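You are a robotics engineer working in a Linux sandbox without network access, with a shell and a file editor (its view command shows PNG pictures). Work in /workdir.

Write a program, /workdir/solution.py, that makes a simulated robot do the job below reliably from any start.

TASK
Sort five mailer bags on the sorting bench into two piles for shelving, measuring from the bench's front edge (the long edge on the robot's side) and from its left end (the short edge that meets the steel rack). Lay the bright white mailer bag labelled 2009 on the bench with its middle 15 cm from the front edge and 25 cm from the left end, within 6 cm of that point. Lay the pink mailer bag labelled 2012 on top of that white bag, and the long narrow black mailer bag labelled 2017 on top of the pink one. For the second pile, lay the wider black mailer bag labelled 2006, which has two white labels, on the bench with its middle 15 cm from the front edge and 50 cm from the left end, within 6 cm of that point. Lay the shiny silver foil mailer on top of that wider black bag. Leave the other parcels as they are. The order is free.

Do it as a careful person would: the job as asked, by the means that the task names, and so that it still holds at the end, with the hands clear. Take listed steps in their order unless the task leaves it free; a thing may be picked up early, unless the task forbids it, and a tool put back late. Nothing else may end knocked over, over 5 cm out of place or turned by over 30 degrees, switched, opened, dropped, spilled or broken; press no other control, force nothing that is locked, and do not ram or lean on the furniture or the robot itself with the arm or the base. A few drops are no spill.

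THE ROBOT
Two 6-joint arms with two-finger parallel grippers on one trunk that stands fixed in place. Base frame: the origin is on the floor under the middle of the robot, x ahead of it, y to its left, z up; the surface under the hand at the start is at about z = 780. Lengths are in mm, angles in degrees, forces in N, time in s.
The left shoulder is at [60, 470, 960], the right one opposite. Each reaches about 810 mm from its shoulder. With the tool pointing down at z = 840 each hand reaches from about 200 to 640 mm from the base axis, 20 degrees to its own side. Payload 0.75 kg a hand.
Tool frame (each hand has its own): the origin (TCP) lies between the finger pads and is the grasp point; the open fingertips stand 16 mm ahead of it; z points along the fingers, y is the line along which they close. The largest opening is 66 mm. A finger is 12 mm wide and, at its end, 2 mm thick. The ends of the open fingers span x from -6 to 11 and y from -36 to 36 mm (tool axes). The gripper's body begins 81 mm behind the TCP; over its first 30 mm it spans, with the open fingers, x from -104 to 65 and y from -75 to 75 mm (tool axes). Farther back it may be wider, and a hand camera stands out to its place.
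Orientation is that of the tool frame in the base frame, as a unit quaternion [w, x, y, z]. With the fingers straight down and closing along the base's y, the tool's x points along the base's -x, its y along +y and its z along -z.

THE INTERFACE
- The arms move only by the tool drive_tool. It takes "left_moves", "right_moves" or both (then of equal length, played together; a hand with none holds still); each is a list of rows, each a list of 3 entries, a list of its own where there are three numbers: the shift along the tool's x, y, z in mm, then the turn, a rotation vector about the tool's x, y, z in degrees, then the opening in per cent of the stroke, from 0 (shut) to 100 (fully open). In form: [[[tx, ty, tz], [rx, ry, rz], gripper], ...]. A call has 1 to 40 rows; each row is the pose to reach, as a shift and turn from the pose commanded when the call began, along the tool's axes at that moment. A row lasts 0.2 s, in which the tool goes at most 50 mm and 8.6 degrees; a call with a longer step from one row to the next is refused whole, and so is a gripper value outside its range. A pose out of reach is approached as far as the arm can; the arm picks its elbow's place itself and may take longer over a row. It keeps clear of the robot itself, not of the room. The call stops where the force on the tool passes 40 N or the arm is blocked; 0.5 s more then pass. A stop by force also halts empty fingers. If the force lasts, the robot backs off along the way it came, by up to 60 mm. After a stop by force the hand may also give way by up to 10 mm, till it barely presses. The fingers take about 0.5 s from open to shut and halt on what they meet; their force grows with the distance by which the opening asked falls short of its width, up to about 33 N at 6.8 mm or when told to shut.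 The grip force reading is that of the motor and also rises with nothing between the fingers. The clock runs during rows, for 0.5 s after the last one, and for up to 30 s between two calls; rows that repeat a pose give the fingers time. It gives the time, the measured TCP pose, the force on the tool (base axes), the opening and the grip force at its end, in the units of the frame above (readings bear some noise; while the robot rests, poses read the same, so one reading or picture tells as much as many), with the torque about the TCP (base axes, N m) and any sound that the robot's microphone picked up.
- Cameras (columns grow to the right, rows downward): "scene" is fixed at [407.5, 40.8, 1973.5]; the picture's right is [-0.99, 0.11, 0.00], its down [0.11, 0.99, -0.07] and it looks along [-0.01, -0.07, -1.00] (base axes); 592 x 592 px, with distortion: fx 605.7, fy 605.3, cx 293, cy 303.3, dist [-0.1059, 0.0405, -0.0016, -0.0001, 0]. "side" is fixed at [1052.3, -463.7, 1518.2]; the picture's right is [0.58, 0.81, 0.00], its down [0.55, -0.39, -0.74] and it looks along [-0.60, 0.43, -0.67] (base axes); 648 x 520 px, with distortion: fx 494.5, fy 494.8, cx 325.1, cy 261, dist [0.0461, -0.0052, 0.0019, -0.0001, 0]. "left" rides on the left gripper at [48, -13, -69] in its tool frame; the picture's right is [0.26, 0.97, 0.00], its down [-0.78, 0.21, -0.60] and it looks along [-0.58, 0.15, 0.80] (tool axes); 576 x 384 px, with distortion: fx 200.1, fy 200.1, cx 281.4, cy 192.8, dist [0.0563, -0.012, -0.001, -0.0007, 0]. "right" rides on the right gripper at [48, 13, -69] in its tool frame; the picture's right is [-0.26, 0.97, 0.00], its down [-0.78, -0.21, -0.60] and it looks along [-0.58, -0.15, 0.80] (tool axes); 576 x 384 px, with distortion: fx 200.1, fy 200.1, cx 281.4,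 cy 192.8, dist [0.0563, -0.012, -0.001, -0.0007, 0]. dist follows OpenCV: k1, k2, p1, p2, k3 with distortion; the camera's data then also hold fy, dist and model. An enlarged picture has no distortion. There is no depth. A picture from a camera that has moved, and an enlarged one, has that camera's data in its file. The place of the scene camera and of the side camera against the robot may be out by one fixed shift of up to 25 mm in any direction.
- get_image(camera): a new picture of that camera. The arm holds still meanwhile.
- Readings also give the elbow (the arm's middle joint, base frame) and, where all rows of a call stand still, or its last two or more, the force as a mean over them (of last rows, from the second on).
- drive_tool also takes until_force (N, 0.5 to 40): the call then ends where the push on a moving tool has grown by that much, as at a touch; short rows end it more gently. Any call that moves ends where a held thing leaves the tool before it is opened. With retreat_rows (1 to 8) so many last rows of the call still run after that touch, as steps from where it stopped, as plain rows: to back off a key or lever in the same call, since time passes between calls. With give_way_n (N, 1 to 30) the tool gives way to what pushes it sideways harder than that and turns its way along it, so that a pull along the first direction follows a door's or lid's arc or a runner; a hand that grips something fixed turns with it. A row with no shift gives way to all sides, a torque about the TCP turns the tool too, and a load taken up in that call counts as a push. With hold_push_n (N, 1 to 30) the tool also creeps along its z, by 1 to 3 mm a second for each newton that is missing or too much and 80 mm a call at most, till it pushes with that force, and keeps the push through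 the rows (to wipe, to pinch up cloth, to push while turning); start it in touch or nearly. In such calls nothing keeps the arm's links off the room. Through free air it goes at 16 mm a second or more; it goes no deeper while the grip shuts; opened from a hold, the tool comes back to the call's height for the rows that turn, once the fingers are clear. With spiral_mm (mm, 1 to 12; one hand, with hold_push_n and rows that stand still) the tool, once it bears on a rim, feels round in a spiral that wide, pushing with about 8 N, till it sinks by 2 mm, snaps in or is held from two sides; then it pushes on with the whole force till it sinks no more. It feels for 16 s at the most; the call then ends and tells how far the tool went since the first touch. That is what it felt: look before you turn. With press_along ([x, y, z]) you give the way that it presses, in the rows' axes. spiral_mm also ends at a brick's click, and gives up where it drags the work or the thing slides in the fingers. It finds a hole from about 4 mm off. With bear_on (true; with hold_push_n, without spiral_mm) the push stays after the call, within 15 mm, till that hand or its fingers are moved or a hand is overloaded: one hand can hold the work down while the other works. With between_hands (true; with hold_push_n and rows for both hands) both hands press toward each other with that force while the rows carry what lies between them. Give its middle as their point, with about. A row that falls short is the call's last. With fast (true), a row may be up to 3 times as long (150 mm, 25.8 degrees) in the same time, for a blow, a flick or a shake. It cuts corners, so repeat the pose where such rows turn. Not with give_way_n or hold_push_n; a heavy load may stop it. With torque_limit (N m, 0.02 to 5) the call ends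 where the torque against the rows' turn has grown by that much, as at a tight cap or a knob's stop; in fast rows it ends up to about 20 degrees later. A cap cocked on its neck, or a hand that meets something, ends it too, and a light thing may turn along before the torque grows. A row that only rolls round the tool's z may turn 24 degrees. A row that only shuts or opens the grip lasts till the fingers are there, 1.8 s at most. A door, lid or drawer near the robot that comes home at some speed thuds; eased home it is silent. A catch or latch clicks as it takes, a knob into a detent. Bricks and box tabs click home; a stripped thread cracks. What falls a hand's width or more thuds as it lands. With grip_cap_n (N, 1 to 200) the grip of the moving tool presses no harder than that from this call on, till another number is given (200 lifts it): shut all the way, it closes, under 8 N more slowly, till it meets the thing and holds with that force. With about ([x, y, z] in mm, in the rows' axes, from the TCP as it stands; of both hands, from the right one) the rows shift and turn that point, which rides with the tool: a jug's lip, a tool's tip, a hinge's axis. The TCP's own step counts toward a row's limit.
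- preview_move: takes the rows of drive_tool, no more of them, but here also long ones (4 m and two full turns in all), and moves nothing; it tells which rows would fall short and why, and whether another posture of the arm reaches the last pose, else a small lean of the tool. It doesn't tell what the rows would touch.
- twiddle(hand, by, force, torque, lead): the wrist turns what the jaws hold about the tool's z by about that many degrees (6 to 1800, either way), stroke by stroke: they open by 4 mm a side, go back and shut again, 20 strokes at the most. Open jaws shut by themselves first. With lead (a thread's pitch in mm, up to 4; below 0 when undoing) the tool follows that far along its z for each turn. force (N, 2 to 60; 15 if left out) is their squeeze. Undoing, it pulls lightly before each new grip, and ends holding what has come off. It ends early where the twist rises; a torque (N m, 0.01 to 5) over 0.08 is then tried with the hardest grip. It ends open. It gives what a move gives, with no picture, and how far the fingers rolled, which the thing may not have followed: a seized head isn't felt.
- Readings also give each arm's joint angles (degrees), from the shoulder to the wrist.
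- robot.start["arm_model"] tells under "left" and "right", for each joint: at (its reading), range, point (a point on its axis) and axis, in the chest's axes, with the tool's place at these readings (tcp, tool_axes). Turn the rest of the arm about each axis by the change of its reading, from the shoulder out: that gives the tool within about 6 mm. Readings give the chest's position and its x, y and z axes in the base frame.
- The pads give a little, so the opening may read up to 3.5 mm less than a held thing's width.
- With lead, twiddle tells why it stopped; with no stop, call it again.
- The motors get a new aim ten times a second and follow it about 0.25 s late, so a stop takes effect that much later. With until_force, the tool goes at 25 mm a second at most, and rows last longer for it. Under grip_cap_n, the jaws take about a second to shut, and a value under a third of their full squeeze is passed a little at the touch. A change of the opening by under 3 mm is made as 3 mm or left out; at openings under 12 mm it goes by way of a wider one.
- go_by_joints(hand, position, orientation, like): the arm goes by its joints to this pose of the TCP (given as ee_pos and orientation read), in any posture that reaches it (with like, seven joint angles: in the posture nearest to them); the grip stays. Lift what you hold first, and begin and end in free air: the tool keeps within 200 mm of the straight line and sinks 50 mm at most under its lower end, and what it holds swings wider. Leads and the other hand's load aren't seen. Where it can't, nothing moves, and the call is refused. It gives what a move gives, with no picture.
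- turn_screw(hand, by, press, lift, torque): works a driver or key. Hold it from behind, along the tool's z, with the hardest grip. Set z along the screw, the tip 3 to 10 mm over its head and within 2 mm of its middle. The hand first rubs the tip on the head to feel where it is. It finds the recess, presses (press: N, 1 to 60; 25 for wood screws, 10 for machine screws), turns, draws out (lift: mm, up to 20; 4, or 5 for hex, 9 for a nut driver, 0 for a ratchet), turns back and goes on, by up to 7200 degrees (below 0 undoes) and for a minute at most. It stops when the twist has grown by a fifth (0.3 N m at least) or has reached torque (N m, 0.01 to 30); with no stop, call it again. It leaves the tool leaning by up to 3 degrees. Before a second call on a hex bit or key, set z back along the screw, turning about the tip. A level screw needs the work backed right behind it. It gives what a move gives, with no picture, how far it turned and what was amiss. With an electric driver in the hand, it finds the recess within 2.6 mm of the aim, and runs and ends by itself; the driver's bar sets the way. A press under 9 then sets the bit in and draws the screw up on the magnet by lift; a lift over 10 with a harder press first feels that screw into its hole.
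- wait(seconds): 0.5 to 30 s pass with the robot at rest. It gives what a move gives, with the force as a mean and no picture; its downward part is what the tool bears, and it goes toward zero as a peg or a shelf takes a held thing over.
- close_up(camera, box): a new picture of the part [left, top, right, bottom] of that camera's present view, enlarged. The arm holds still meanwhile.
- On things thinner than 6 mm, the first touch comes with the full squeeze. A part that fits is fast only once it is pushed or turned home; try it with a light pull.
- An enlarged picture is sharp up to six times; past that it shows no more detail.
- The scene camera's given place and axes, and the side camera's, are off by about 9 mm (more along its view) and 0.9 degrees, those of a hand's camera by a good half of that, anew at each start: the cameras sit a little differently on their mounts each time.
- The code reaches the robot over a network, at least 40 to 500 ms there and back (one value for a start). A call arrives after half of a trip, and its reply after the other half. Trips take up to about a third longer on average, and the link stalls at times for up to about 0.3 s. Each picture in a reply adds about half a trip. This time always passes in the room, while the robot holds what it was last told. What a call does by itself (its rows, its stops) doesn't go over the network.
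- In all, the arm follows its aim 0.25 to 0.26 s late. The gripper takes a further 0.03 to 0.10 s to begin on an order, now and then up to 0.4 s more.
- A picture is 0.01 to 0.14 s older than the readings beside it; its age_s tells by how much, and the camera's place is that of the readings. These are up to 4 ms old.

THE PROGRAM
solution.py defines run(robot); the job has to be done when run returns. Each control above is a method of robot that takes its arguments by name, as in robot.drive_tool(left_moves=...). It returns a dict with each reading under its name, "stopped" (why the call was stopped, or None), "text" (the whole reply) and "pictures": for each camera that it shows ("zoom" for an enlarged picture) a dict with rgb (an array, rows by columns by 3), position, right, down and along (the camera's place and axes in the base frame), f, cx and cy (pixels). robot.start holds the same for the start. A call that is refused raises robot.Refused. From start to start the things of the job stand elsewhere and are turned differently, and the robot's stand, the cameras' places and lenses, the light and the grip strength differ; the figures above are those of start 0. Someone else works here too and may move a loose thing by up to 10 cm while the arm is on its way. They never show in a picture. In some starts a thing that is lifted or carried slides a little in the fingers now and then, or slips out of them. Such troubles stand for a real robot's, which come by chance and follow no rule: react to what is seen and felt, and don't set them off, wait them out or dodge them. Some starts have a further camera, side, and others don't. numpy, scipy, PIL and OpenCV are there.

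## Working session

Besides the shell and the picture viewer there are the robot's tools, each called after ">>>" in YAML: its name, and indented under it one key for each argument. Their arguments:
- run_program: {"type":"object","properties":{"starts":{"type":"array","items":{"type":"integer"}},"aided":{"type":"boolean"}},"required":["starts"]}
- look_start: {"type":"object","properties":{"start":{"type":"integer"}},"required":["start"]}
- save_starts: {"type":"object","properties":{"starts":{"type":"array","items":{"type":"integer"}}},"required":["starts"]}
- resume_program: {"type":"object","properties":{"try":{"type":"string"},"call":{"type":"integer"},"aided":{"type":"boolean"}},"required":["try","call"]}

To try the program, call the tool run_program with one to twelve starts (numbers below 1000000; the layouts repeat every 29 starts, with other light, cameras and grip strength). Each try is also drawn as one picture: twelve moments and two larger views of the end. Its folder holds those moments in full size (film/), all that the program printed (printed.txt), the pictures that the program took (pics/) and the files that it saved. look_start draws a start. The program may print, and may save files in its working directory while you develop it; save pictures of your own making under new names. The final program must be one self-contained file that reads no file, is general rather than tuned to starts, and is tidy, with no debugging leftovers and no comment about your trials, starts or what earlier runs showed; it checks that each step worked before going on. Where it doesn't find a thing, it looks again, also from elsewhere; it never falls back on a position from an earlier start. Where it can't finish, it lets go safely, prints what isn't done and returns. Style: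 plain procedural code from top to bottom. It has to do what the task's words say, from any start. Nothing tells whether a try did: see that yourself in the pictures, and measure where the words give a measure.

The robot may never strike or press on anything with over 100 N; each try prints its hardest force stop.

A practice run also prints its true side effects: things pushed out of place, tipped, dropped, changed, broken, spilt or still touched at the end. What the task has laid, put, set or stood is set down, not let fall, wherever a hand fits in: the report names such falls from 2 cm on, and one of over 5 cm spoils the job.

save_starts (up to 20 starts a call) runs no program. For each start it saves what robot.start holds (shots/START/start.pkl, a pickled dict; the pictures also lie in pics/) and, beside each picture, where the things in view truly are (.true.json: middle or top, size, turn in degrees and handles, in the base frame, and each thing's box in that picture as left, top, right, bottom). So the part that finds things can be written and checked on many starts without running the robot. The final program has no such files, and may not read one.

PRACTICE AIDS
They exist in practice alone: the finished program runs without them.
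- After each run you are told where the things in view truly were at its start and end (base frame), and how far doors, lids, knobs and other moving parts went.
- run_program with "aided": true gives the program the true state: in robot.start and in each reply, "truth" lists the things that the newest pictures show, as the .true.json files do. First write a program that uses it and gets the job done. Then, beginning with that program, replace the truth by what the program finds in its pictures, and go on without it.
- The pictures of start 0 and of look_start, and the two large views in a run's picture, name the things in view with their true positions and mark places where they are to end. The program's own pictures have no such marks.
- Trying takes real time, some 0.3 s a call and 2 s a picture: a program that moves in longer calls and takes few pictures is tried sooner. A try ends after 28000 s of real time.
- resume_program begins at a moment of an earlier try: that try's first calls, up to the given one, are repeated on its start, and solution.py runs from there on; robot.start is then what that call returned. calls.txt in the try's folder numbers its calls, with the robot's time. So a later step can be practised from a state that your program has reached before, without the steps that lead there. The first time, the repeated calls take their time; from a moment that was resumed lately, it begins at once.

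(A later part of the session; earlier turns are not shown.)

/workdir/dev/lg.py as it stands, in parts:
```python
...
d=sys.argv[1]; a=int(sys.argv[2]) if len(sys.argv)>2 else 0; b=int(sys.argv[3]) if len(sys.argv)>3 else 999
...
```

```bash
cd /workdir && for s in 1 133 147 132 101 6 11; do python3 dev/mv.py runs/016_start$s | cut -c1-160; done
```

```text
runs/016_start1
  whiteL lv0>0 ln12 rel  -1 sp   8 press z 30 F 15  off -12,5    mv  3 | dt6.3 op 1.1 z 30 F 15 bag 13,18,-11 | end 17,9 z17
  pink R lv0>42 ln33 rel  20 sp   4 press z 27 F 15  off -14,-2   mv  4 | dt6.9 op 4.0 z 63 F 10 bag 17,-4,-8 | end 7,-15 z56
  long R lv0>75 ln27 rel   5 sp  12 press z 27 F 14  off 2,6      mv  6 | dt8.0 op 6.8 z 96 F  9 bag 1,-11,-10 | end 2,-7 z85
  wide R lv0>0 ln 0 rel  -5 sp   6 press z 29 F 16  off 3,-5     mv  1 | dt9.2 op 1.8 z 27 F 15 bag -6,1,-9 | end 3,2 z16
  foil R lv0>34 ln 0 rel   0 sp 104 press z 24 F 11  off 5,1      mv  1 | dt8.6 op 4.3 z 59 F  9 bag 2,-9,-9 | end 0,-1 z51
runs/016_start133
  whiteL lv0>0 ln 6 rel   4 sp  10 press z 29 F 15  off 10,2     mv  3 | dt7.4 op 1.9 z 31 F 17 bag -11,-2,-11 | end -9,2 z17
  pink L lv0>42 ln36 rel -29 sp -11 press z 24 F 13  off 9,4      mv  4 | dt7.4 op 1.2 z 64 F  8 bag -9,-1,-10 | end -5,0 z58
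  long R lv0>0 ln33 rel   5 sp   0 press z 25 F 13  off 7,-0     mv  2 | dt6.4 op 1.0 z 31 F 17 bag -5,1,-10 | end -10,7 z17
  long L lv0>75 ln 0 rel  -0 sp   4 press z 22 F 13  off 6,3      mv  3 | dt6.5 op 9.4 z 96 F  7 bag -9,-1,-10 | end 2,-18 z83
  wide R lv0>0 ln 0 rel   1 sp   4 press z 28 F 15  off 12,-0    mv  1 | dt6.6 op 1.4 z 26 F 12 bag -12,5,-5 | end -11,1 z17
  foil R lv0>34 ln 0 rel   4 sp 100 press z 22 F 12  off 5,-5     mv  5 | dt9.0 op 5.0 z 58 F 10 bag -7,2,-3 | end -4,0 z52
runs/016_start147
  whiteL lv0>0 ln 0 rel  -3 sp   8 no pinch | end 253,122 z27
  whiteL lv0>0 ln 0 rel  -3 sp   8 press z 27 F 17  off 6,28     mv  1 | dt6.9 op 6.0 z 26 F 17 bag -5,-11,-6 | end -1,-23 z17
  pink L lv0>42 ln 9 rel -26 sp -20 press z 25 F 13  off 8,23     mv  4 | dt7.4 op 1.2 z 67 F  9 bag -8,-5,-11 | end -6,-13 z56
  long R lv0>0 ln24 rel  14 sp   0 press z 28 F 15  off 8,12     mv  3 | dt9.7 op 2.2 z 29 F 14 bag -5,-11,-10 | end -5,-15 z16
  long L lv0>75 ln 3 rel -10 sp -16 press z 23 F 12  off -4,13    mv  3 | dt6.8 op 1.2 z 99 F 10 bag 6,-1,-21 | end 10,-2 z78
  wide R lv0>0 ln 0 rel  -7 sp   6 press z 28 F 15  off 6,6      mv  3 | dt6.7 op 1.6 z 29 F 13 bag -4,-14,-10 | end -4,-12 z16
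  foil R lv0>34 ln 3 rel   2 sp  92 press z 21 F 12  off 12,6     mv  5 | dt8.5 op 6.2 z 58 F  8 bag 3,-16,-4 | end 0,-16 z54
runs/016_start132
  whiteL lv0>0 ln 0 rel  -1 sp  10 press z 29 F 16  off 12,-10   mv  4 | dt6.5 op 6.1 z 27 F 13 bag -14,6,-8 | end -10,7 z17
  pink L lv0>42 ln24 rel -32 sp -20 press z 27 F 13  off 6,-9     mv  3 | dt6.6 op 6.5 z 65 F 10 bag -4,12,-8 | end -2,11 z59
  long R lv0>0 ln12 rel   2 sp   0 press z 25 F 13  off -4,-11   mv  2 | dt6.1 op 6.8 z 26 F 12 bag 6,10,-8 | end 6,13 z17
  long L lv0>75 ln 3 rel -11 sp -28 press z 22 F 13  off -8,-9    mv  1 | dt6.1 op 2.9 z 99 F 11 bag 14,3,-15 | end 20,4 z83
  wide R lv0>0 ln 0 rel  -1 sp   8 press z 26 F 16  off -0,-6    mv  1 | dt5.6 op 6.7 z 27 F 17 bag -4,6,-8 | end 1,16 z16
  foil R lv0>34 ln 0 rel   1 sp  96 press z 24 F 13  off -2,-11   mv  2 | dt8.1 op 4.6 z 58 F  8 bag -7,6,-6 | end -5,8 z52
runs/016_start101
  whiteL lv0>0 ln 0 rel  -7 sp  -2 press z 30 F 17  off 6,-0     mv  3 | dt6.2 op 0.0 z 99 F  1 STOP 12/20 slip bag 67,16,-82 | end 152,70 z17
  whiteL lv0>0 ln 0 rel  -3 sp  22 press z 26 F 14  off 1,0      mv  2 | dt6.8 op 2.3 z 30 F 18 bag -6,-1,-10 | end 1,4 z17
  pink L lv0>42 ln15 rel -10 sp  -4 press z 24 F 12  off -1,1     mv  3 | dt6.8 op 4.9 z 65 F  8 bag -3,-4,-10 | end -6,-4 z58
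  long R lv0>0 ln21 rel  10 sp   0 press z 26 F 14  off 4,2      mv  6 | dt6.1 op 1.4 z 33 F 17 bag -8,-4,-11 | end -8,-6 z18
  long L lv0>75 ln 6 rel  -1 sp -20 press z 22 F 11  off 3,5      mv  3 | dt6.6 op 1.8 z102 F 11 bag -4,-8,-17 | end 1,-25 z81
  wide R lv0>0 ln 0 rel  -8 sp   4 press z 27 F 16  off 8,-1     mv  1 | dt6.1 op 2.3 z 30 F 16 bag -3,2,-10 | end -6,-1 z16
  foil R lv0>34 ln 0 rel  -4 sp  92 press z 24 F 13  off 6,-3     mv  1 | dt8.1 op 6.0 z 59 F  9 bag -2,-7,-11 | end 4,6 z50
runs/016_start6
  whiteL lv0>0 ln 0 rel  -3 sp  -6 press z 31 F 16  off 7,15     mv  2 | dt6.2 op 7.1 z 24 F 10 bag -6,-12,-4 | end -15,-3 z17
  pink L lv0>42 ln33 rel  19 sp  76 press z 20 F 12  off -6,22    mv  3 | dt7.7 op 5.3 z 62 F 10 bag 9,-12,-8 | end 1,-25 z55
  long R lv0>0 ln33 rel  27 sp   0 press z 27 F 16  off -11,5    mv  3 | dt6.4 op 4.4 z 29 F 13 bag 18,-11,-11 | end 5,-16 z17
  long L lv0>75 ln 6 rel  -5 sp  -4 press z 20 F  9  off -4,15    mv  3 | dt6.5 op 0.0 z100 F  9 bag 12,-10,-23 | end 21,-2 z74
  wide R lv0>0 ln 0 rel  -7 sp   4 press z 27 F 18  off 5,10     mv  1 | dt6.1 op 3.2 z 28 F 15 bag 0,-14,-9 | end 11,-12 z16
  foil R lv0>34 ln 6 rel   3 sp  88 press z 23 F 12  off -1,9     mv  4 | dt7.6 op 1.2 z 59 F 10 bag 6,-2,-7 | end 18,-3 z50
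runs/016_start11
  whiteL lv0>0 ln 6 rel  -3 sp   6 no pinch | end 147,120 z16
  whiteL lv0>0 ln 0 rel   1 sp   6 press z 31 F 18  off 6,-12    mv  2 | dt6.8 op 6.5 z 26 F 12 bag -5,8,-6 | end -4,5 z17
  pink L lv0>42 ln33 rel -43 sp  -5 press z 25 F 14  off -5,-3    mv  2 | dt7.7 op 2.7 z 65 F  9 bag 4,10,-11 | end -6,10 z56
  long R lv0>0 ln30 rel   4 sp -14 press z 22 F 12  off -21,-21  mv  2 | dt7.1 op 2.0 z 28 F 13 bag 20,9,-12 | end -2,12 z17
  long L lv0>75 ln 9 rel  -9 sp   8 press z 24 F 14  off 4,-10    mv  1 | dt7.2 op 9.4 z 99 F  9 bag -8,3,-13 | end -5,-4 z82
  wide R lv0>0 ln 0 rel  -3 sp  12 press z 27 F 16  off 12,-11   mv  1 | dt7.0 op 0.0 z 28 F 14 bag -15,5,-9 | end -14,6 z15
  foil R lv0>34 ln 0 rel  -1 sp  96 press z 24 F 12  off 3,-12    mv  3 | dt8.9 op 3.2 z 58 F  9 bag -4,-1,-7 | end -4,-2 z51
```

```bash
cd /workdir && python3 dev/lg.py runs/016_start19 180 195 pd; echo; python3 dev/lg.py runs/016_start24 126 140 pd; echo; python3 dev/lg.py runs/016_start147 20 32 pd; grep -h '"drive"' runs/016_start*/log.jsonl | python3 -c "
import sys,json,re,collections
c=collections.Counter()
for l in sys.stdin:
    for t in json.loads(l)['text']: c[re.sub(r'[-\d.]+','#',t)[:200]]+=1
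for k,v in c.most_common(): print(v,k)
"
```

```text
     180 t494.5 r rows24 g100 p249,-636,1017 F-7,6,-5 op65.7 j0,82,-0 bag 391,-111,796 
  PLAN right foil 390,-121 lv34 pinch 603,-298 yaw -2 lean 0 spin 88
     183 t503.3 r rows14 g100 p586,-300,938 F-24,-7,-4 op65.7 j-0,93,20 bag 601,-290,799 
     184 t505.8 r rows8 g100 p602,-297,803 F-14,-6,12 op65.4 j-0,74,20 bag 604,-289,798 
     186 t514.3 r rows25 g0 p397,-115,836 F2,2,7 op3.4 j0,64,-39 bag 399,-116,831 
     187 t515.6 r rows1 g60 p397,-116,835 F-2,-3,5 op39.0 j-0,64,-39 bag 392,-120,829 
     188 t517.4 r rows5 g60 p394,-118,894 F1,-0,-8 op39.5 j0,76,-39 bag 386,-125,882 
     189 t522.9 r rows23 g100 p248,-637,1016 F-7,7,-4 op65.5 j0,82,-0 bag 364,-119,830 

     126 t326.2 r rows1 g60 p349,-57,804 F-2,-4,12 op38.6 j-0,61,-32 bag 344,-53,799 
     127 t328.0 r rows5 g60 p340,-63,858 F-2,-2,-8 op40.0 j-0,72,-31 bag 342,-58,797 
     128 t333.7 r rows24 g100 p247,-637,1016 F-8,8,-6 op65.9 j0,82,-1 bag 342,-58,796 
  PLAN right foil 342,-67 lv34 pinch 588,-229 yaw 5 lean 0 spin 88
     131 t341.7 r rows16 g100 p567,-236,921 F-28,-13,-6 op65.9 j0,91,20 bag 585,-222,799 
     132 t344.0 r rows7 g100 p585,-228,803 F-15,-6,12 op65.6 j0,77,20 bag 587,-222,798 
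     134 t352.3 r rows25 g0 p348,-60,838 F4,4,8 op1.9 j-0,66,-38 bag 347,-56,832 
     135 t353.5 r rows1 g60 p349,-60,837 F1,0,8 op35.9 j-0,66,-38 bag 339,-53,831 
     136 t355.4 r rows5 g60 p346,-64,893 F-1,-3,-10 op35.9 j-0,78,-38 bag 334,-59,874 
     137 t361.0 r rows24 g100 p247,-637,1018 F-7,7,-8 op65.9 j0,82,-1 bag 337,-288,795 
  PLAN right foil 342,-67 lv34 pinch 342,-295 yaw 72 lean 0 spin 20
     140 t370.0 r rows21 g100 p342,-296,926 F3,0,7 op65.9 j0,64,-40 bag 337,-288,795 

  PLAN left white 327,233 lv0 pinch 585,386 yaw -9 lean 0 spin 8
     23 t48.6 l rows16 g100 p534,385,886 F20,-3,-1 op65.8 j-0,72,1 bag 580,355,807 stopped in row 16 (left hand): the force on the tool passed its limit 
     24 t50.4 l rows5 g100 p534,386,968 F1,0,-9 op65.8 j0,86,1 bag 580,355,807 
     25 t53.2 l rows10 g100 p250,639,1020 F9,7,2 op65.8 j2,82,-2 bag 580,355,807 
  PLAN left white 327,233 lv0 pinch 585,386 yaw -9 lean 0 spin 8
     28 t61.3 l rows16 g100 p577,382,875 F-20,3,-1 op65.8 j0,76,0 bag 580,355,807 
     29 t63.1 l rows5 g100 p586,382,807 F5,-5,17 op65.8 j0,65,0 bag 580,354,798 
     31 t70.0 l rows18 g0 p335,226,806 F-1,1,17 op6.0 j0,44,40 bag 330,215,800 
     32 t72.8 l rows1 g60 p337,226,805 F2,1,14 op36.2 j-0,44,40 bag 332,213,799 
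391 left joints allow a turn about the tool's z of: [#, #]
242 right joints allow a turn about the tool's z of: [#, #]
39 stops so far: #, the hardest at # N
19 stopped in row # (left hand): the held thing left the tool; the commanded pose is now the measured one
1 stopped in row # (left hand): the force on the tool passed its limit at # N (the readings are from after the stop); the commanded pose is now the measured one
1 right hand out of reach, approached as far as the arm can: row # (row #: the arm can't take that pose from this posture; short by # mm and # degrees)
```

View /workdir/runs/016_start24/film.png

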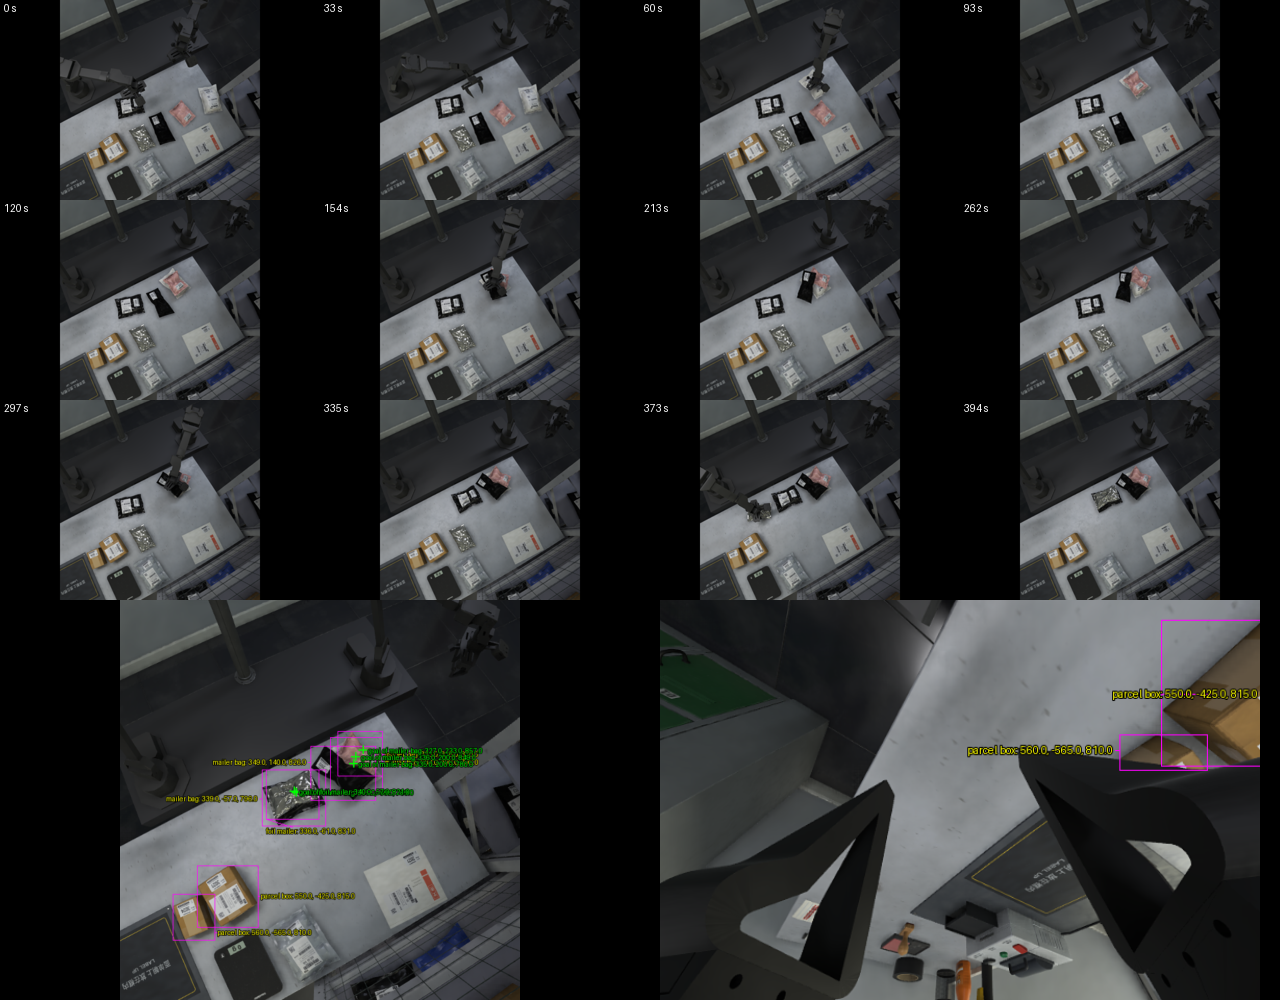

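```bash
cd /workdir && cat > dev/an.py <<'E'
import sys,json,glob,numpy as np
R=lambda v:','.join(f'{x:.0f}' for x in v)
for d in sorted(glob.glob(sys.argv[1])):
    E=[json.loads(l) for l in open(d+'/log.jsonl')]
    S=[e for e in E if e['ev']=='survey' and not e['args'][0]]; B=[e for e in E if e['ev']=='bench']
    o=d[9:]+' cam '+R(S[0]['campos'])+' cal '+' '.join((R(e['offset']) if e['offset'] else 'None')+'@'+R(e['spot']) for e in E if e['ev']=='cal')
    if S[0]['true']:
        o+=f" corner {R(np.array(B[-1]['corner'])-B[-1]['c0'])} a{B[-1]['angle']} | "+' '.join(n[:2]+' '+R(np.array(b['at'])-S[1]['true'][n][:2]) for n,b in S[1]['bags'].items())
    print(o)
    if 'c' in sys.argv[2]:
        o='    check: '
        for e in E:
            if e['ev']=='survey' and e['args'][0] and e['cam']=='scene':
                n=e['args'][0][0]; o+=f"{n[:2]}{'?' if e['doubt'] else ''} {np.linalg.norm(np.array(e['bags'][n]['at'])-e['before'][n]['at']):.0f}/{e['bags'][n]['shown']:.1f} "
        print(o)
    if 'r' in sys.argv[2]:
        D=[e for e in E if e['ev'] in('drive','plan')]; o='    release: '
        for i,e in enumerate(D):
            if e['ev']=='plan': n=e['name']
            if e['ev']=='drive' and e['g']==0 and not e['stop'] and e.get('bag') and i+2<len(D) and D[i+1].get('rows',9)<4:
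                j=next(k for k in range(i+1,len(D)) if D[k].get('rows',9)>=4)
                if D[j].get('bag'): o+=f"{n[:2]} {R(np.array(D[j-1]['bag']['centre'])-e['bag']['centre'])}>{R(np.array(D[j]['bag']['centre'])-e['bag']['centre'])} "
        print(o)
E
python3 dev/an.py 'runs/016_*' cr
```

```text
start1 cam 384,44,1963 cal 0,-11@408,68 2,-1@429,-70 corner -13,-4 a1.5 | wh -10,7 pi -2,8 lo 4,10 wi 2,-5 fo 5,-1
    check: wh 7/0.1 pi 6/0.1 lo 0/0.1 wi 0/0.1 fo 4/0.1 
    release: wh -1,-3,-1>-6,-2,-2 pi 1,1,0>-6,-12,1 lo 3,5,0>-4,-4,0 wi 1,0,1>0,-4,-2 fo -1,1,-1>-11,2,1 
start101 cam 231,446,2270 cal 27,8@360,74 23,8@303,-46 corner 10,-4 a0.0 | wh 5,3 pi 2,-1 lo 6,4 wi 7,-2 fo 7,-4
    check: wh 0/0.0 wh 0/0.0 pi 0/0.0 lo 4/0.2 lo 0/0.1 wi 3/0.2 fo 7/0.2 
    release: wh -1,11,-1>-2,12,-2 pi 1,1,1>-10,6,4 lo -2,-1,-2>-11,-9,-3 lo -1,-8,-3>-3,-8,-4 wi -5,-2,-2>-10,-10,-3 fo 0,1,0>-2,5,3 
start11 cam 578,240,1952 cal 0,18@429,71 10,14@429,-70 corner 8,-16 a0.5 | wh 5,-10 pi 6,-7 lo 4,-12 wi 9,-11 fo 8,-11
    check: wh 71/0.2 wh 0/0.0 pi 3/0.2 lo 0/0.4 lo 7/0.1 wi 4/0.2 fo 7/0.1 
    release: wh 0,0,-1>-6,4,-2 pi -2,-9,3>-9,0,2 lo -1,0,0>-5,1,0 lo 0,2,-3>-2,1,-4 wi -2,1,-1>-8,-4,-3 fo -3,-1,0>-7,-8,1 
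start132 cam 574,-47,1919 cal 15,-38@360,71 29,-28@330,-61 corner 10,1 a-0.5 | wh 13,-6 pi 8,-6 lo -1,-13 wi -2,-6 fo -1,-13
    check: wh 0/0.1 pi 3/0.1 lo 0/0.1 lo 4/0.1 wi 4/0.1 fo 4/0.0 
    release: wh 2,3,0>-3,6,-1 pi 1,0,0>-6,6,2 lo 0,4,0>-7,-5,-1 lo 2,8,0>1,9,0 wi 1,1,-1>-1,4,-2 fo -3,0,0>-5,-4,1 
start133 cam 409,543,1917 cal -5,20@429,71 0,17@429,-70 corner 12,1 a0.0 | wh 11,4 pi 12,6 lo 8,-2 wi 11,0 fo 11,-5
    check: wh 15/0.0 pi 3/0.2 lo 0/0.3 lo 0/0.1 wi 0/0.3 fo 15/0.3 
    release: wh 0,3,0>-7,11,-2 pi 0,0,1>-6,7,4 lo -2,1,-3>-12,-5,-4 lo 1,-1,1>3,-11,-2 wi -2,-3,-2>-6,-10,-3 fo -1,-4,-2>-7,-8,-2 
start147 cam 702,89,1805 cal 22,-1@375,86 8,9@312,-31 corner -14,29 a1.5 | wh 5,31 pi 11,25 lo 8,11 wi 4,4 fo 18,6
    check: wh 0/0.1 pi 0/0.0 lo 3/0.3 lo 3/0.1 wi 0/0.2 fo 3/0.0 
    release: wh 2,-2,-1>-4,-5,-2 pi -3,-6,1>-6,-2,0 lo 1,-2,-1>-8,-15,-2 lo 0,3,2>-2,5,1 wi 1,1,-1>-5,-7,-2 fo -5,-1,0>-8,-6,1 
start19 cam 748,64,1908 cal -5,-21@429,71 -12,-14@423,-70 corner 2,-16 a0.5 | wh 0,-3 pi -3,-4 lo -5,-7 wi 2,-6 fo 2,-8
    check: wh 56/0.2 wh 4/0.1 pi 4/0.1 pi 0/0.0 lo 3/0.3 lo 0/0.2 lo 0/0.1 lo 7/0.1 lo 20/0.1 pi 3/0.0 pi 0/0.0 pi 3/0.0 lo 4/0.1 lo 4/0.1 lo 3/0.1 lo 12/0.2 lo 0/0.3 wi 0/0.2 fo 0/0.0 
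    release: wh -1,3,0>-8,9,-2 pi -1,-1,-4>2,13,49 pi -1,-2,-5>-5,-5,-6 lo 0,3,-1>-13,0,-2 lo 0,0,0>0,0,0 pi 4,-11,-5>3,-10,-5 lo -3,-12,-8>-6,-21,-11 wi -4,-2,-1>-8,-5,-3 fo -7,-4,-2>-13,-9,51 
start24 cam 625,-105,1819 cal -9,-7@384,71 1,-5@375,11 corner 2,-18 a0.5 | wh -3,-11 pi -1,-5 lo -4,-9 wi 2,-7 fo 3,-7
    check: wh 3/0.1 pi 3/0.0 lo 3/0.2 lo 4/0.1 lo 0/0.1 lo 0/0.1 lo 0/0.1 lo 0/0.1 lo 0/0.1 lo 0/0.1 lo 0/0.1 wi 3/0.1 fo 0/0.0 fo 8/0.0 
    release: wh 2,0,-1>-5,12,-3 pi -1,-4,-2>-7,1,-2 lo -3,3,-1>-11,-4,-2 lo -6,-7,-11>-4,-17,-18 lo 0,0,0>0,0,0 lo 4,-9,-12>-1,-26,-26 wi 0,0,0>-2,-5,-2 fo -8,3,-1>-13,-3,42 fo -7,-1,0>-14,-8,0 
start6 cam 389,-16,1957 cal 10,1@429,71 -14,3@429,-70 corner 3,8 a0.5 | wh 5,16 pi 2,16 lo 1,9 wi 5,9 fo 7,9
    check: wh 6/0.2 pi 3/0.2 lo 0/0.2 lo 4/0.0 wi 0/0.1 fo 35/0.0 
    release: wh 2,-3,0>-16,16,-2 pi 0,3,0>-7,4,1 lo 1,0,0>-9,-9,0 lo 2,11,-3>1,17,-2 wi 10,0,0>4,-5,-2 fo 5,2,-2>4,-10,-1 
start8 cam 580,-118,1913 cal 6,5@429,71 -6,1@426,-70 corner 6,-2 a0.0 | wh 5,2 pi 5,4 lo -1,-4 wi -1,-1 fo 2,-5
    check: wh 6/0.2 pi 4/0.3 lo 0/0.2 lo 0/0.1 lo 0/0.1 lo 9/0.0 lo 18/0.0 lo 13/0.2 lo 9/0.2 pi 9/0.0 lo 3/0.1 wi 4/0.0 fo 9/0.0 
    release: wh 0,-2,-1>-3,-2,-3 pi -2,-2,-1>-4,2,-1 lo 2,-2,0>-7,-7,-1 lo 0,7,-11>0,6,-11 lo 5,2,1>1,18,-2 pi -3,3,-2>-5,6,-1 lo -2,10,-2>-5,12,-2 wi 4,-1,-1>-4,-11,-2 fo -10,-2,-2>-13,-7,-2 
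```

```bash
cd /workdir && cat > dev/an2.py <<'E'
import sys,json,glob,numpy as np
R=lambda v:','.join(f'{x:3.0f}' for x in v)
BASE={'pink':'white','long':'pink','foil':'wide'}
for name in sys.argv[2].split(','):
  for d in sorted(glob.glob(sys.argv[1])):
    E=[json.loads(l) for l in open(d+'/log.jsonl')]; k=0
    for i,e in enumerate(E):
        if e['ev']=='survey' and not e['args'][0]: S=e
        if e['ev']=='plan' and e['name']==name and e['level']>0 and k<1 and S['true']:
            j=next(m for m in range(i,len(E)) if E[m]['ev']=='moved'); D=[x for x in E[i:j] if x['ev']=='drive' and x['g']==0]
            if not D or D[-1]['stop'] or not D[-1]['bag']: continue
            k+=1; nx=next(x for x in E[j:] if x['ev']=='survey' and not x['args'][0]); b=BASE[name]
            T=np.array(S['true'][b]); C=np.array(D[-1]['bag']['centre']); F=np.array(nx['true'][name]); T2=np.array(nx['true'][b])
            eb=np.array(S['bags'][b]['at'])-T[:2]; eo=np.array(S['bags'][name]['at'])-S['true'][name][:2]
            eo2=np.array(nx['bags'][name]['at'])-F[:2]; eb2=np.array(nx['bags'][b]['at'])-T2[:2]
            v=np.array(S['campos'][:2])-T[:2]
            print(f"{d[5:]:13s}{name}{e['hand'][0].upper()} cam {R(v)} visBase-visOwn {R(eb-eo)} | held-base {R(C[:2]-T[:2])} end-base {R(F[:2]-T2[:2])} z{F[2]-780:.0f}/{T2[2]-780:.0f} basemove {R(T2[:2]-T[:2])} | seen-true {R(eo2-eb2)} ang {S['bags'][b]['angle']:.0f}/{nx['bags'][name]['angle']:.0f}")
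E
python3 dev/an2.py 'runs/01[06]_*' long,pink,foil 2>&1 | cut -c1-175; python3 - <<'E'
import json,glob,collections,numpy as np
c=collections.defaultdict(list)
for d in glob.glob('/workdir/runs/01[12]_*/log.jsonl'):
    for l in open(d):
        e=json.loads(l)
        if e['ev']=='x' and 'o' in e and not e['stop']: c[e['o']].append(np.linalg.norm(e['drag']))
for k,v in c.items(): print(k,len(v),np.percentile(v,[50,90,100]).round())
E
```

```text
Traceback (most recent call last):
  File "/workdir/dev/an2.py", line 8, in <module>
    if e['ev']=='survey' and not e['args'][0]: S=e
                                 ~~~~~~~~~^^^
IndexError: list index out of range
100 26 [12. 26. 31.]
40 30 [10. 17. 22.]
60 31 [ 8. 16. 23.]
50 97 [ 8. 16. 23.]
25 97 [ 9. 13. 20.]
```

```bash
cd /workdir && sed -i "s/not e\['args'\]\[0\]/not (e['args'] and e['args'][0])/; s/not x\['args'\]\[0\]/not (x['args'] and x['args'][0])/; s/v=np.array(S\['campos'\]\[:2\])-T\[:2\]/v=np.array(json.load(open(d+'\/pics\/000_scene.json'))['position'][:2])-T[:2]/" dev/an2.py; python3 dev/an2.py 'runs/01[06]_*' long,pink,foil 2>&1 | cut -c1-175
```

```text
010_start0   longL cam  48,-125 visBase-visOwn  -0, -7 | held-base   1,-18 end-base  -2,-24 z75/49 basemove   1, -2 | seen-true  -2,  9 ang -6/2
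010_start1   longR cam   7, -2 visBase-visOwn  -6, -6 | held-base  -3, -9 end-base -12,-21 z76/49 basemove  -1,  0 | seen-true  -7,  1 ang -2/2
010_start19  longL cam 388,-98 visBase-visOwn   9, -8 | held-base  -8,-14 end-base -10,-20 z82/54 basemove  -2, 12 | seen-true  13,  8 ang 2/6
010_start28  longL cam  -9,376 visBase-visOwn  -1, -4 | held-base  -6, -2 end-base -14,  0 z72/45 basemove   2, -7 | seen-true   2,  0 ang 14/10
010_start3   longL cam 493,270 visBase-visOwn  -1, -1 | held-base -10, -3 end-base  -9,  4 z82/53 basemove   2, -4 | seen-true  10,  3 ang 2/2
010_start5   longL cam 285,  7 visBase-visOwn  -4, -1 | held-base   8,  0 end-base  11,  4 z76/52 basemove   2, -1 | seen-true   3, -1 ang 2/62
010_start8   longL cam 211,-266 visBase-visOwn  15,-11 | held-base  13,-10 end-base   9,-11 z82/51 basemove  -2,  8 | seen-true  -8,  6 ang -10/-6
016_start1   longR cam  -7,  0 visBase-visOwn -11, -7 | held-base  -1,  0 end-base  -6, -4 z85/51 basemove   1,  0 | seen-true   0,  1 ang 18/22
016_start101 longL cam -111,250 visBase-visOwn  -5,  2 | held-base   8,-12 end-base   6,-18 z81/53 basemove  -2, -2 | seen-true  -2,  7 ang -2/-2
016_start11  longL cam 188, 99 visBase-visOwn   2,  1 | held-base   4,-16 end-base   3,-15 z82/54 basemove  -1,  0 | seen-true  -0,  5 ang 10/26
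016_start132 longL cam 240,-210 visBase-visOwn   6,  2 | held-base  22,-13 end-base  19, -8 z83/55 basemove   4,  4 | seen-true   0,  6 ang -14/-26
016_start133 longL cam  18,385 visBase-visOwn   1,  5 | held-base   6, -4 end-base  11,-14 z83/56 basemove  -1,  0 | seen-true  -8, 12 ang 10/18
016_start147 longL cam 390,-128 visBase-visOwn  -2,  7 | held-base   9,  9 end-base   7, 14 z78/49 basemove   0,  0 | seen-true   4, -2 ang -10/-2
016_start19  longL cam 349,-50 visBase-visOwn  -2, -4 | held-base -54,-64 end-base -54,-66 z33/45 basemove   0,  2 | seen-true   2,  8 ang 22/-26
016_start24  longL cam 277,-287 visBase-visOwn   5,  1 | held-base  14,-12 end-base  32,-61 z64/54 basemove -22, 33 | seen-true -17, 27 ang 10/2
016_start6   longL cam  10,-157 visBase-visOwn   4,  7 | held-base  22, -3 end-base  26,-19 z74/50 basemove  -3, 34 | seen-true  -9,  5 ang -2/-26
016_start8   longL cam 187,-338 visBase-visOwn  -4,-18 | held-base  -1,-34 end-base   7,-44 z58/25 basemove  -8, 15 | seen-true   4, 14 ang 2/-18
010_start0   pinkL cam  36,-110 visBase-visOwn  -5, -5 | held-base  -6,  4 end-base -11, 11 z57/17 basemove   0,  1 | seen-true   4, -4 ang 6/-2
010_start1   pinkR cam  -4,-17 visBase-visOwn  -8,-10 | held-base  -4,-12 end-base -10,-15 z54/15 basemove  -1,  0 | seen-true   4,  6 ang -6/-2
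010_start19  pinkL cam 376,-88 visBase-visOwn   0, -6 | held-base   4,-11 end-base   2, -9 z52/15 basemove  -2,  1 | seen-true   3,  2 ang 6/10
010_start24  pinkL cam 295,-295 visBase-visOwn   1, -6 | held-base  22, 15 end-base  18, 27 z54/16 basemove   7,  8 | seen-true -423, 45 ang 6/-14
010_start28  pinkL cam   4,373 visBase-visOwn   3,  6 | held-base   9, -5 end-base  12, -3 z55/16 basemove  -1,  1 | seen-true  -6,  8 ang 10/14
010_start3   pinkL cam 493,277 visBase-visOwn   3,  8 | held-base   2,  1 end-base   0,  5 z55/16 basemove   0,  2 | seen-true   0,  4 ang -2/2
010_start5   pinkL cam 281,  3 visBase-visOwn  -2, -4 | held-base   3, -6 end-base   0, -6 z59/17 basemove  -4,  3 | seen-true   2,  6 ang 2/2
010_start8   pinkL cam 199,-262 visBase-visOwn  -2, -2 | held-base 228,-128 end-base 228,-128 z14/18 basemove   0,  0 | seen-true   3, -1 ang -2/2
016_start1   pinkR cam -12,-15 visBase-visOwn -10, -8 | held-base   1, -2 end-base  -3,-14 z56/16 basemove  -2, -1 | seen-true   3,  8 ang 10/18
016_start101 pinkL cam -115,246 visBase-visOwn   0,  1 | held-base   7,-10 end-base   0, -8 z58/17 basemove  -4,  4 | seen-true  -3,  9 ang 2/-2
016_start11  pinkL cam 187,100 visBase-visOwn  -1, -2 | held-base   8,  0 end-base   0,  2 z56/17 basemove  -1, -1 | seen-true   1,  3 ang 6/10
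016_start132 pinkL cam 242,-204 visBase-visOwn  -4,  1 | held-base   8,  0 end-base   2,  6 z59/16 basemove   0,  0 | seen-true  -1, -6 ang -6/-14
016_start133 pinkL cam  21,390 visBase-visOwn  -4, -1 | held-base   9, -2 end-base   4,  3 z58/16 basemove  -1,  2 | seen-true  -1,  1 ang -2/10
016_start147 pinkL cam 376,-121 visBase-visOwn -19, -5 | held-base  -8,  8 end-base -14,  8 z56/17 basemove   0, -1 | seen-true   5, -5 ang -6/-10
016_start19  pinkL cam 357,-72 visBase-visOwn   2, -2 | held-base  10,-18 end-base  31,-13 z48/16 basemove   0,  1 | seen-true   2,  4 ang 2/22
016_start24  pinkL cam 285,-294 visBase-visOwn   0, -5 | held-base  15, -8 end-base   8, -7 z59/16 basemove   0,  0 | seen-true   1,  1 ang 14/10
016_start6   pinkL cam  13,-172 visBase-visOwn   0, -5 | held-base  10,-17 end-base   3,-14 z55/17 basemove   0,  0 | seen-true   0,  8 ang 2/-2
016_start8   pinkL cam 191,-260 visBase-visOwn  -1, -1 | held-base   9,  3 end-base   5,  5 z55/16 basemove   0,  0 | seen-true  -1, -6 ang -6/-18
010_start0   foilR cam  24,146 visBase-visOwn  -3,  3 | held-base   6, -7 end-base   1,-13 z46/16 basemove   0,  0 | seen-true  -0, -1 ang 74/82
010_start1   foilR cam   8,252 visBase-visOwn  -6, -2 | held-base   0, -2 end-base  -8,-12 z45/15 basemove   0, -1 | seen-true  -7,-239 ang 62/70
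010_start19  foilR cam 362,192 visBase-visOwn  -1,  2 | held-base  -1, -8 end-base  -6,-13 z44/15 basemove   4,  0 | seen-true   5,  4 ang 78/-86
010_start28  foilR cam   7,656 visBase-visOwn   5,  3 | held-base  -1, 10 end-base  -7,  2 z48/16 basemove   0,  1 | seen-true   4,  3 ang -94/-90
010_start3   foilR cam 490,545 visBase-visOwn   2,  6 | held-base  -5, -9 end-base  -8,-11 z46/15 basemove   6,  4 | seen-true   5, 10 ang -78/-70
010_start5   foilR cam 270,267 visBase-visOwn  -4,  3 | held-base   0, 10 end-base  -3,  3 z50/15 basemove   0, -1 | seen-true  -0, -4 ang 14/14
010_start8   foilR cam 195, -2 visBase-visOwn  -3,  6 | held-base   5, -3 end-base   1,-10 z47/15 basemove   0,  2 | seen-true  30,-225 ang -78/-74
016_start1   foilR cam  -4,242 visBase-visOwn  -9,  0 | held-base   7, -3 end-base  -3, -2 z51/15 basemove  -1,  0 | seen-true   3,  0 ang -78/-78
016_start101 foilR cam -108,501 visBase-visOwn  -1,  4 | held-base  11,  1 end-base  11,  6 z50/16 basemove  -1,  0 | seen-true  -1, -3 ang -90/-90
016_start11  foilR cam 195,349 visBase-visOwn  -1, -1 | held-base  10, -6 end-base   6,-13 z51/15 basemove  -3, -1 | seen-true  -0,  4 ang -86/-86
016_start132 foilR cam 233, 37 visBase-visOwn   2,  6 | held-base   1,  5 end-base  -4,  1 z52/16 basemove   0,  0 | seen-true   3, -1 ang -86/-90
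016_start133 foilR cam  23,641 visBase-visOwn  -1,  6 | held-base  12, 10 end-base  10,  3 z52/16 basemove  -4, -2 | seen-true  -4, -3 ang -86/-74
016_start147 foilR cam 372,118 visBase-visOwn -18,  4 | held-base   8,  2 end-base   1, -5 z54/16 basemove  -1, -1 | seen-true  -2,  0 ang -86/-90
016_start19  foilR cam 357,176 visBase-visOwn  -3, -2 | held-base   8, -5 end-base -26, -7 z50/16 basemove  -1, -1 | seen-true   8,  4 ang -94/66
016_start24  foilR cam 283,-47 visBase-visOwn  -3, -2 | held-base   5,  2 end-base  -2,-231 z15/16 basemove  -3,  1 | seen-true   2,  3 ang -90/70
016_start6   foilR cam -15, 87 visBase-visOwn  -6,  3 | held-base  15, 19 end-base  19, 13 z50/15 basemove   0, -4 | seen-true  -2, -5 ang 82/-86
016_start8   foilR cam 185,-10 visBase-visOwn  -4,  7 | held-base   3,  8 end-base  -1,  0 z52/16 basemove  -9,  0 | seen-true   4, -3 ang -82/-86
```

```bash
cd /workdir && cat > dev/an3.py <<'E'
import sys,json,glob,numpy as np,collections
R=lambda v:','.join(f'{x:4.0f}' for x in v)
SH={'left':np.array([60,470.]),'right':np.array([60,-470.])}
G=collections.defaultdict(list)
for d in sorted(glob.glob(sys.argv[1])):
    E=[json.loads(l) for l in open(d+'/log.jsonl')]
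    for i,e in enumerate(E):
        if e['ev']=='survey' and not e['args'][0]: S=e
        if e['ev']=='plan' and S['bags'][e['name']]['level']==0:
            j=next(m for m in range(i,len(E)) if E[m]['ev']=='moved'); D=[x for x in E[i:j] if x['ev']=='drive']; c=[k for k,x in enumerate(D) if x['g']==0]
            if not c or D[c[-1]]['stop'] or not D[c[-1]]['bag'] or not D[c[0]-1]['bag']: continue
            p=e['plan']; P=D[c[0]-1]; C=D[c[-1]]; nx=next(x for x in E[j:] if x['ev']=='survey' and not x['args'][0])
            if np.linalg.norm(np.array(p['pinch'])-p['place'])<100: continue
            F=np.array(nx['true'][e['name']][:2]); T0=np.array(S['true'][e['name']][:2]); at=np.array(S['bags'][e['name']]['at'])
            u=np.array(p['goal'])-SH[e['hand']]; u/=np.linalg.norm(u); M=np.array([u,[-u[1],u[0]]])
            row=np.r_[M@(np.array(P['p'][:2])-p['pinch']),M@(np.array(C['p'][:2])-p['place']),M@(F-C['bag']['centre'][:2]),M@((F-T0)-(np.array(p['goal'])-at))]
            if np.abs(row).max()<40: G[e['name']+e['hand'][0].upper()].append(row)
print('radial,tangential:   press err | place err | release shift | total displacement err')
for k,v in G.items():
    v=np.array(v); print(f'{k:7s}{len(v):3d} mean',R(v.mean(0)),'  sd',R(v.std(0)))
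E
python3 dev/an3.py 'runs/016_*'; grep -h '"drive"' runs/016_start6/log.jsonl | python3 -c "
import sys,json
L=[json.loads(l) for l in sys.stdin]
for e in L:
    if e['g']==0 and e['bag']: print(e['n'],e['p'],e['bag'])
"; python3 dev/lg.py runs/016_start8 50 64 s | cut -c1-130;  python3 dev/lg.py runs/016_start19 60 74 s | cut -c1-130
```

```text
radial,tangential:   press err | place err | release shift | total displacement err
whiteL  10 mean    4,   0,   1,   1,  -9,  -0,  -1,   3   sd    1,   1,   1,   2,   7,   4,   6,   6
pinkR    1 mean    0,  -1,   0,   1, -14,  -2,  -3,  -8   sd    0,   0,   0,   0,   0,   0,   0,   0
longR   10 mean    2,  -0,   2,  -1, -10,   4,   1,  -2   sd    1,   1,   1,   1,   4,   4,   3,   4
wideR   10 mean    3,  -1,   1,  -1,  -7,  -1,   0,  -3   sd    1,   1,   1,   1,   5,   3,   5,   5
foilR   10 mean    0,   1,   1,  -1, -10,   4,  -1,  -5   sd    2,   1,   1,   1,   7,   8,  11,   9
pinkL    9 mean    1,  -1,   1,   1,  -5,  -0,   4,   5   sd    1,   1,   1,   1,   6,   7,   9,   7
longL    9 mean   -1,  -0,   0,  -1,  -0,  -2,  13,  -3   sd    1,   1,   2,   1,   9,  10,   9,  13
26 [398.3, 152.1, 803.8] {'name': 'mailer bag', 'centre': [392.0, 140.0, 800.0], 'corners': [[480.0, 66.0, 793.0], [487.0, 218.0, 790.0], [308.0, 216.0, 824.0], [289.0, 61.0, 809.0]], 'top_z': 832.0}
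35 [377.3, 151.3, 842.3] {'name': 'mailer bag', 'centre': [386.0, 139.0, 834.0], 'corners': [[473.0, 190.0, 851.0], [329.0, 206.0, 825.0], [324.0, 84.0, 840.0], [430.0, 53.0, 839.0]], 'top_z': 863.0}
44 [410.7, 3.3, 808.7] {'name': 'mailer bag', 'centre': [429.0, -8.0, 798.0], 'corners': [[547.0, 43.0, 789.0], [333.0, 41.0, 797.0], [317.0, -56.0, 822.0], [510.0, -71.0, 792.0]], 'top_z': 825.0}
53 [388.8, 148.1, 879.6] {'name': 'mailer bag', 'centre': [401.0, 138.0, 857.0], 'corners': [[527.0, 126.0, 837.0], [347.0, 214.0, 922.0], [280.0, 149.0, 883.0], [437.0, 55.0, 798.0]], 'top_z': 924.0}
62 [399.9, -82.8, 807.8] {'name': 'mailer bag', 'centre': [400.0, -97.0, 799.0], 'corners': [[486.0, -184.0, 796.0], [479.0, -3.0, 794.0], [312.0, -9.0, 800.0], [324.0, -186.0, 827.0]], 'top_z': 830.0}
71 [413.1, -82.5, 839.2] {'name': 'foil mailer', 'centre': [419.0, -84.0, 832.0], 'corners': [[481.0, -172.0, 826.0], [479.0, -12.0, 856.0], [359.0, 4.0, 848.0], [360.0, -140.0, 833.0]], 'top_z': 865.0}
52 t132 lo 393,-25 a18 l0 e-2,0 z18 0.00/0.1|
     53 t138.3 l rows19 g0 p402,143,917 F-4,4,-1 op1.0 j0,77,23 bag 295,90,809 stopped in row 15 (left hand): the held thing left 
58 t146 wh 393,152 a-2 l0 e0,6 z15 0.00/0.2|pi 397,168 a-18 l42 e6,-26 z44 0.00/0.9|lo 288,99 a-22 l24 e-7,9 z29 0.00/1.0|wi 390,-
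61 t155 lo 288,99 a-22 l24 e-7,9 z29 0.00/0.1|
     62 t161.7 l rows16 g0 p403,160,878 F-4,3,-3 op0.0 j-0,66,18 bag 331,189,831 stopped in row 16 (left hand): the held thing lef
65 t166 wh 387,128 a2 l0 e0,-14 z14 0.00/0.2|pi 403,116 a18 l42 e3,1 z47 0.00/1.0|lo 387,-43 a2 l0 e-4,-8 z17 0.00/1.0|wi 381,-307
68 t177 lo 387,-43 a2 l0 e-7,-6 z19 0.00/0.2|
     69 t183.6 l rows17 g0 p407,110,919 F-5,5,-2 op0.8 j-7,72,48 bag 353,58,829 stopped in row 14 (left hand): the held thing left
74 t191 wh 384,128 a2 l0 e-3,-14 z14 0.00/0.3|pi 403,102 a22 l42 e4,-12 z46 0.00/0.6|lo 358,47 a-22 l67 e7,-8 z47 0.00/1.0|wi 381,
```

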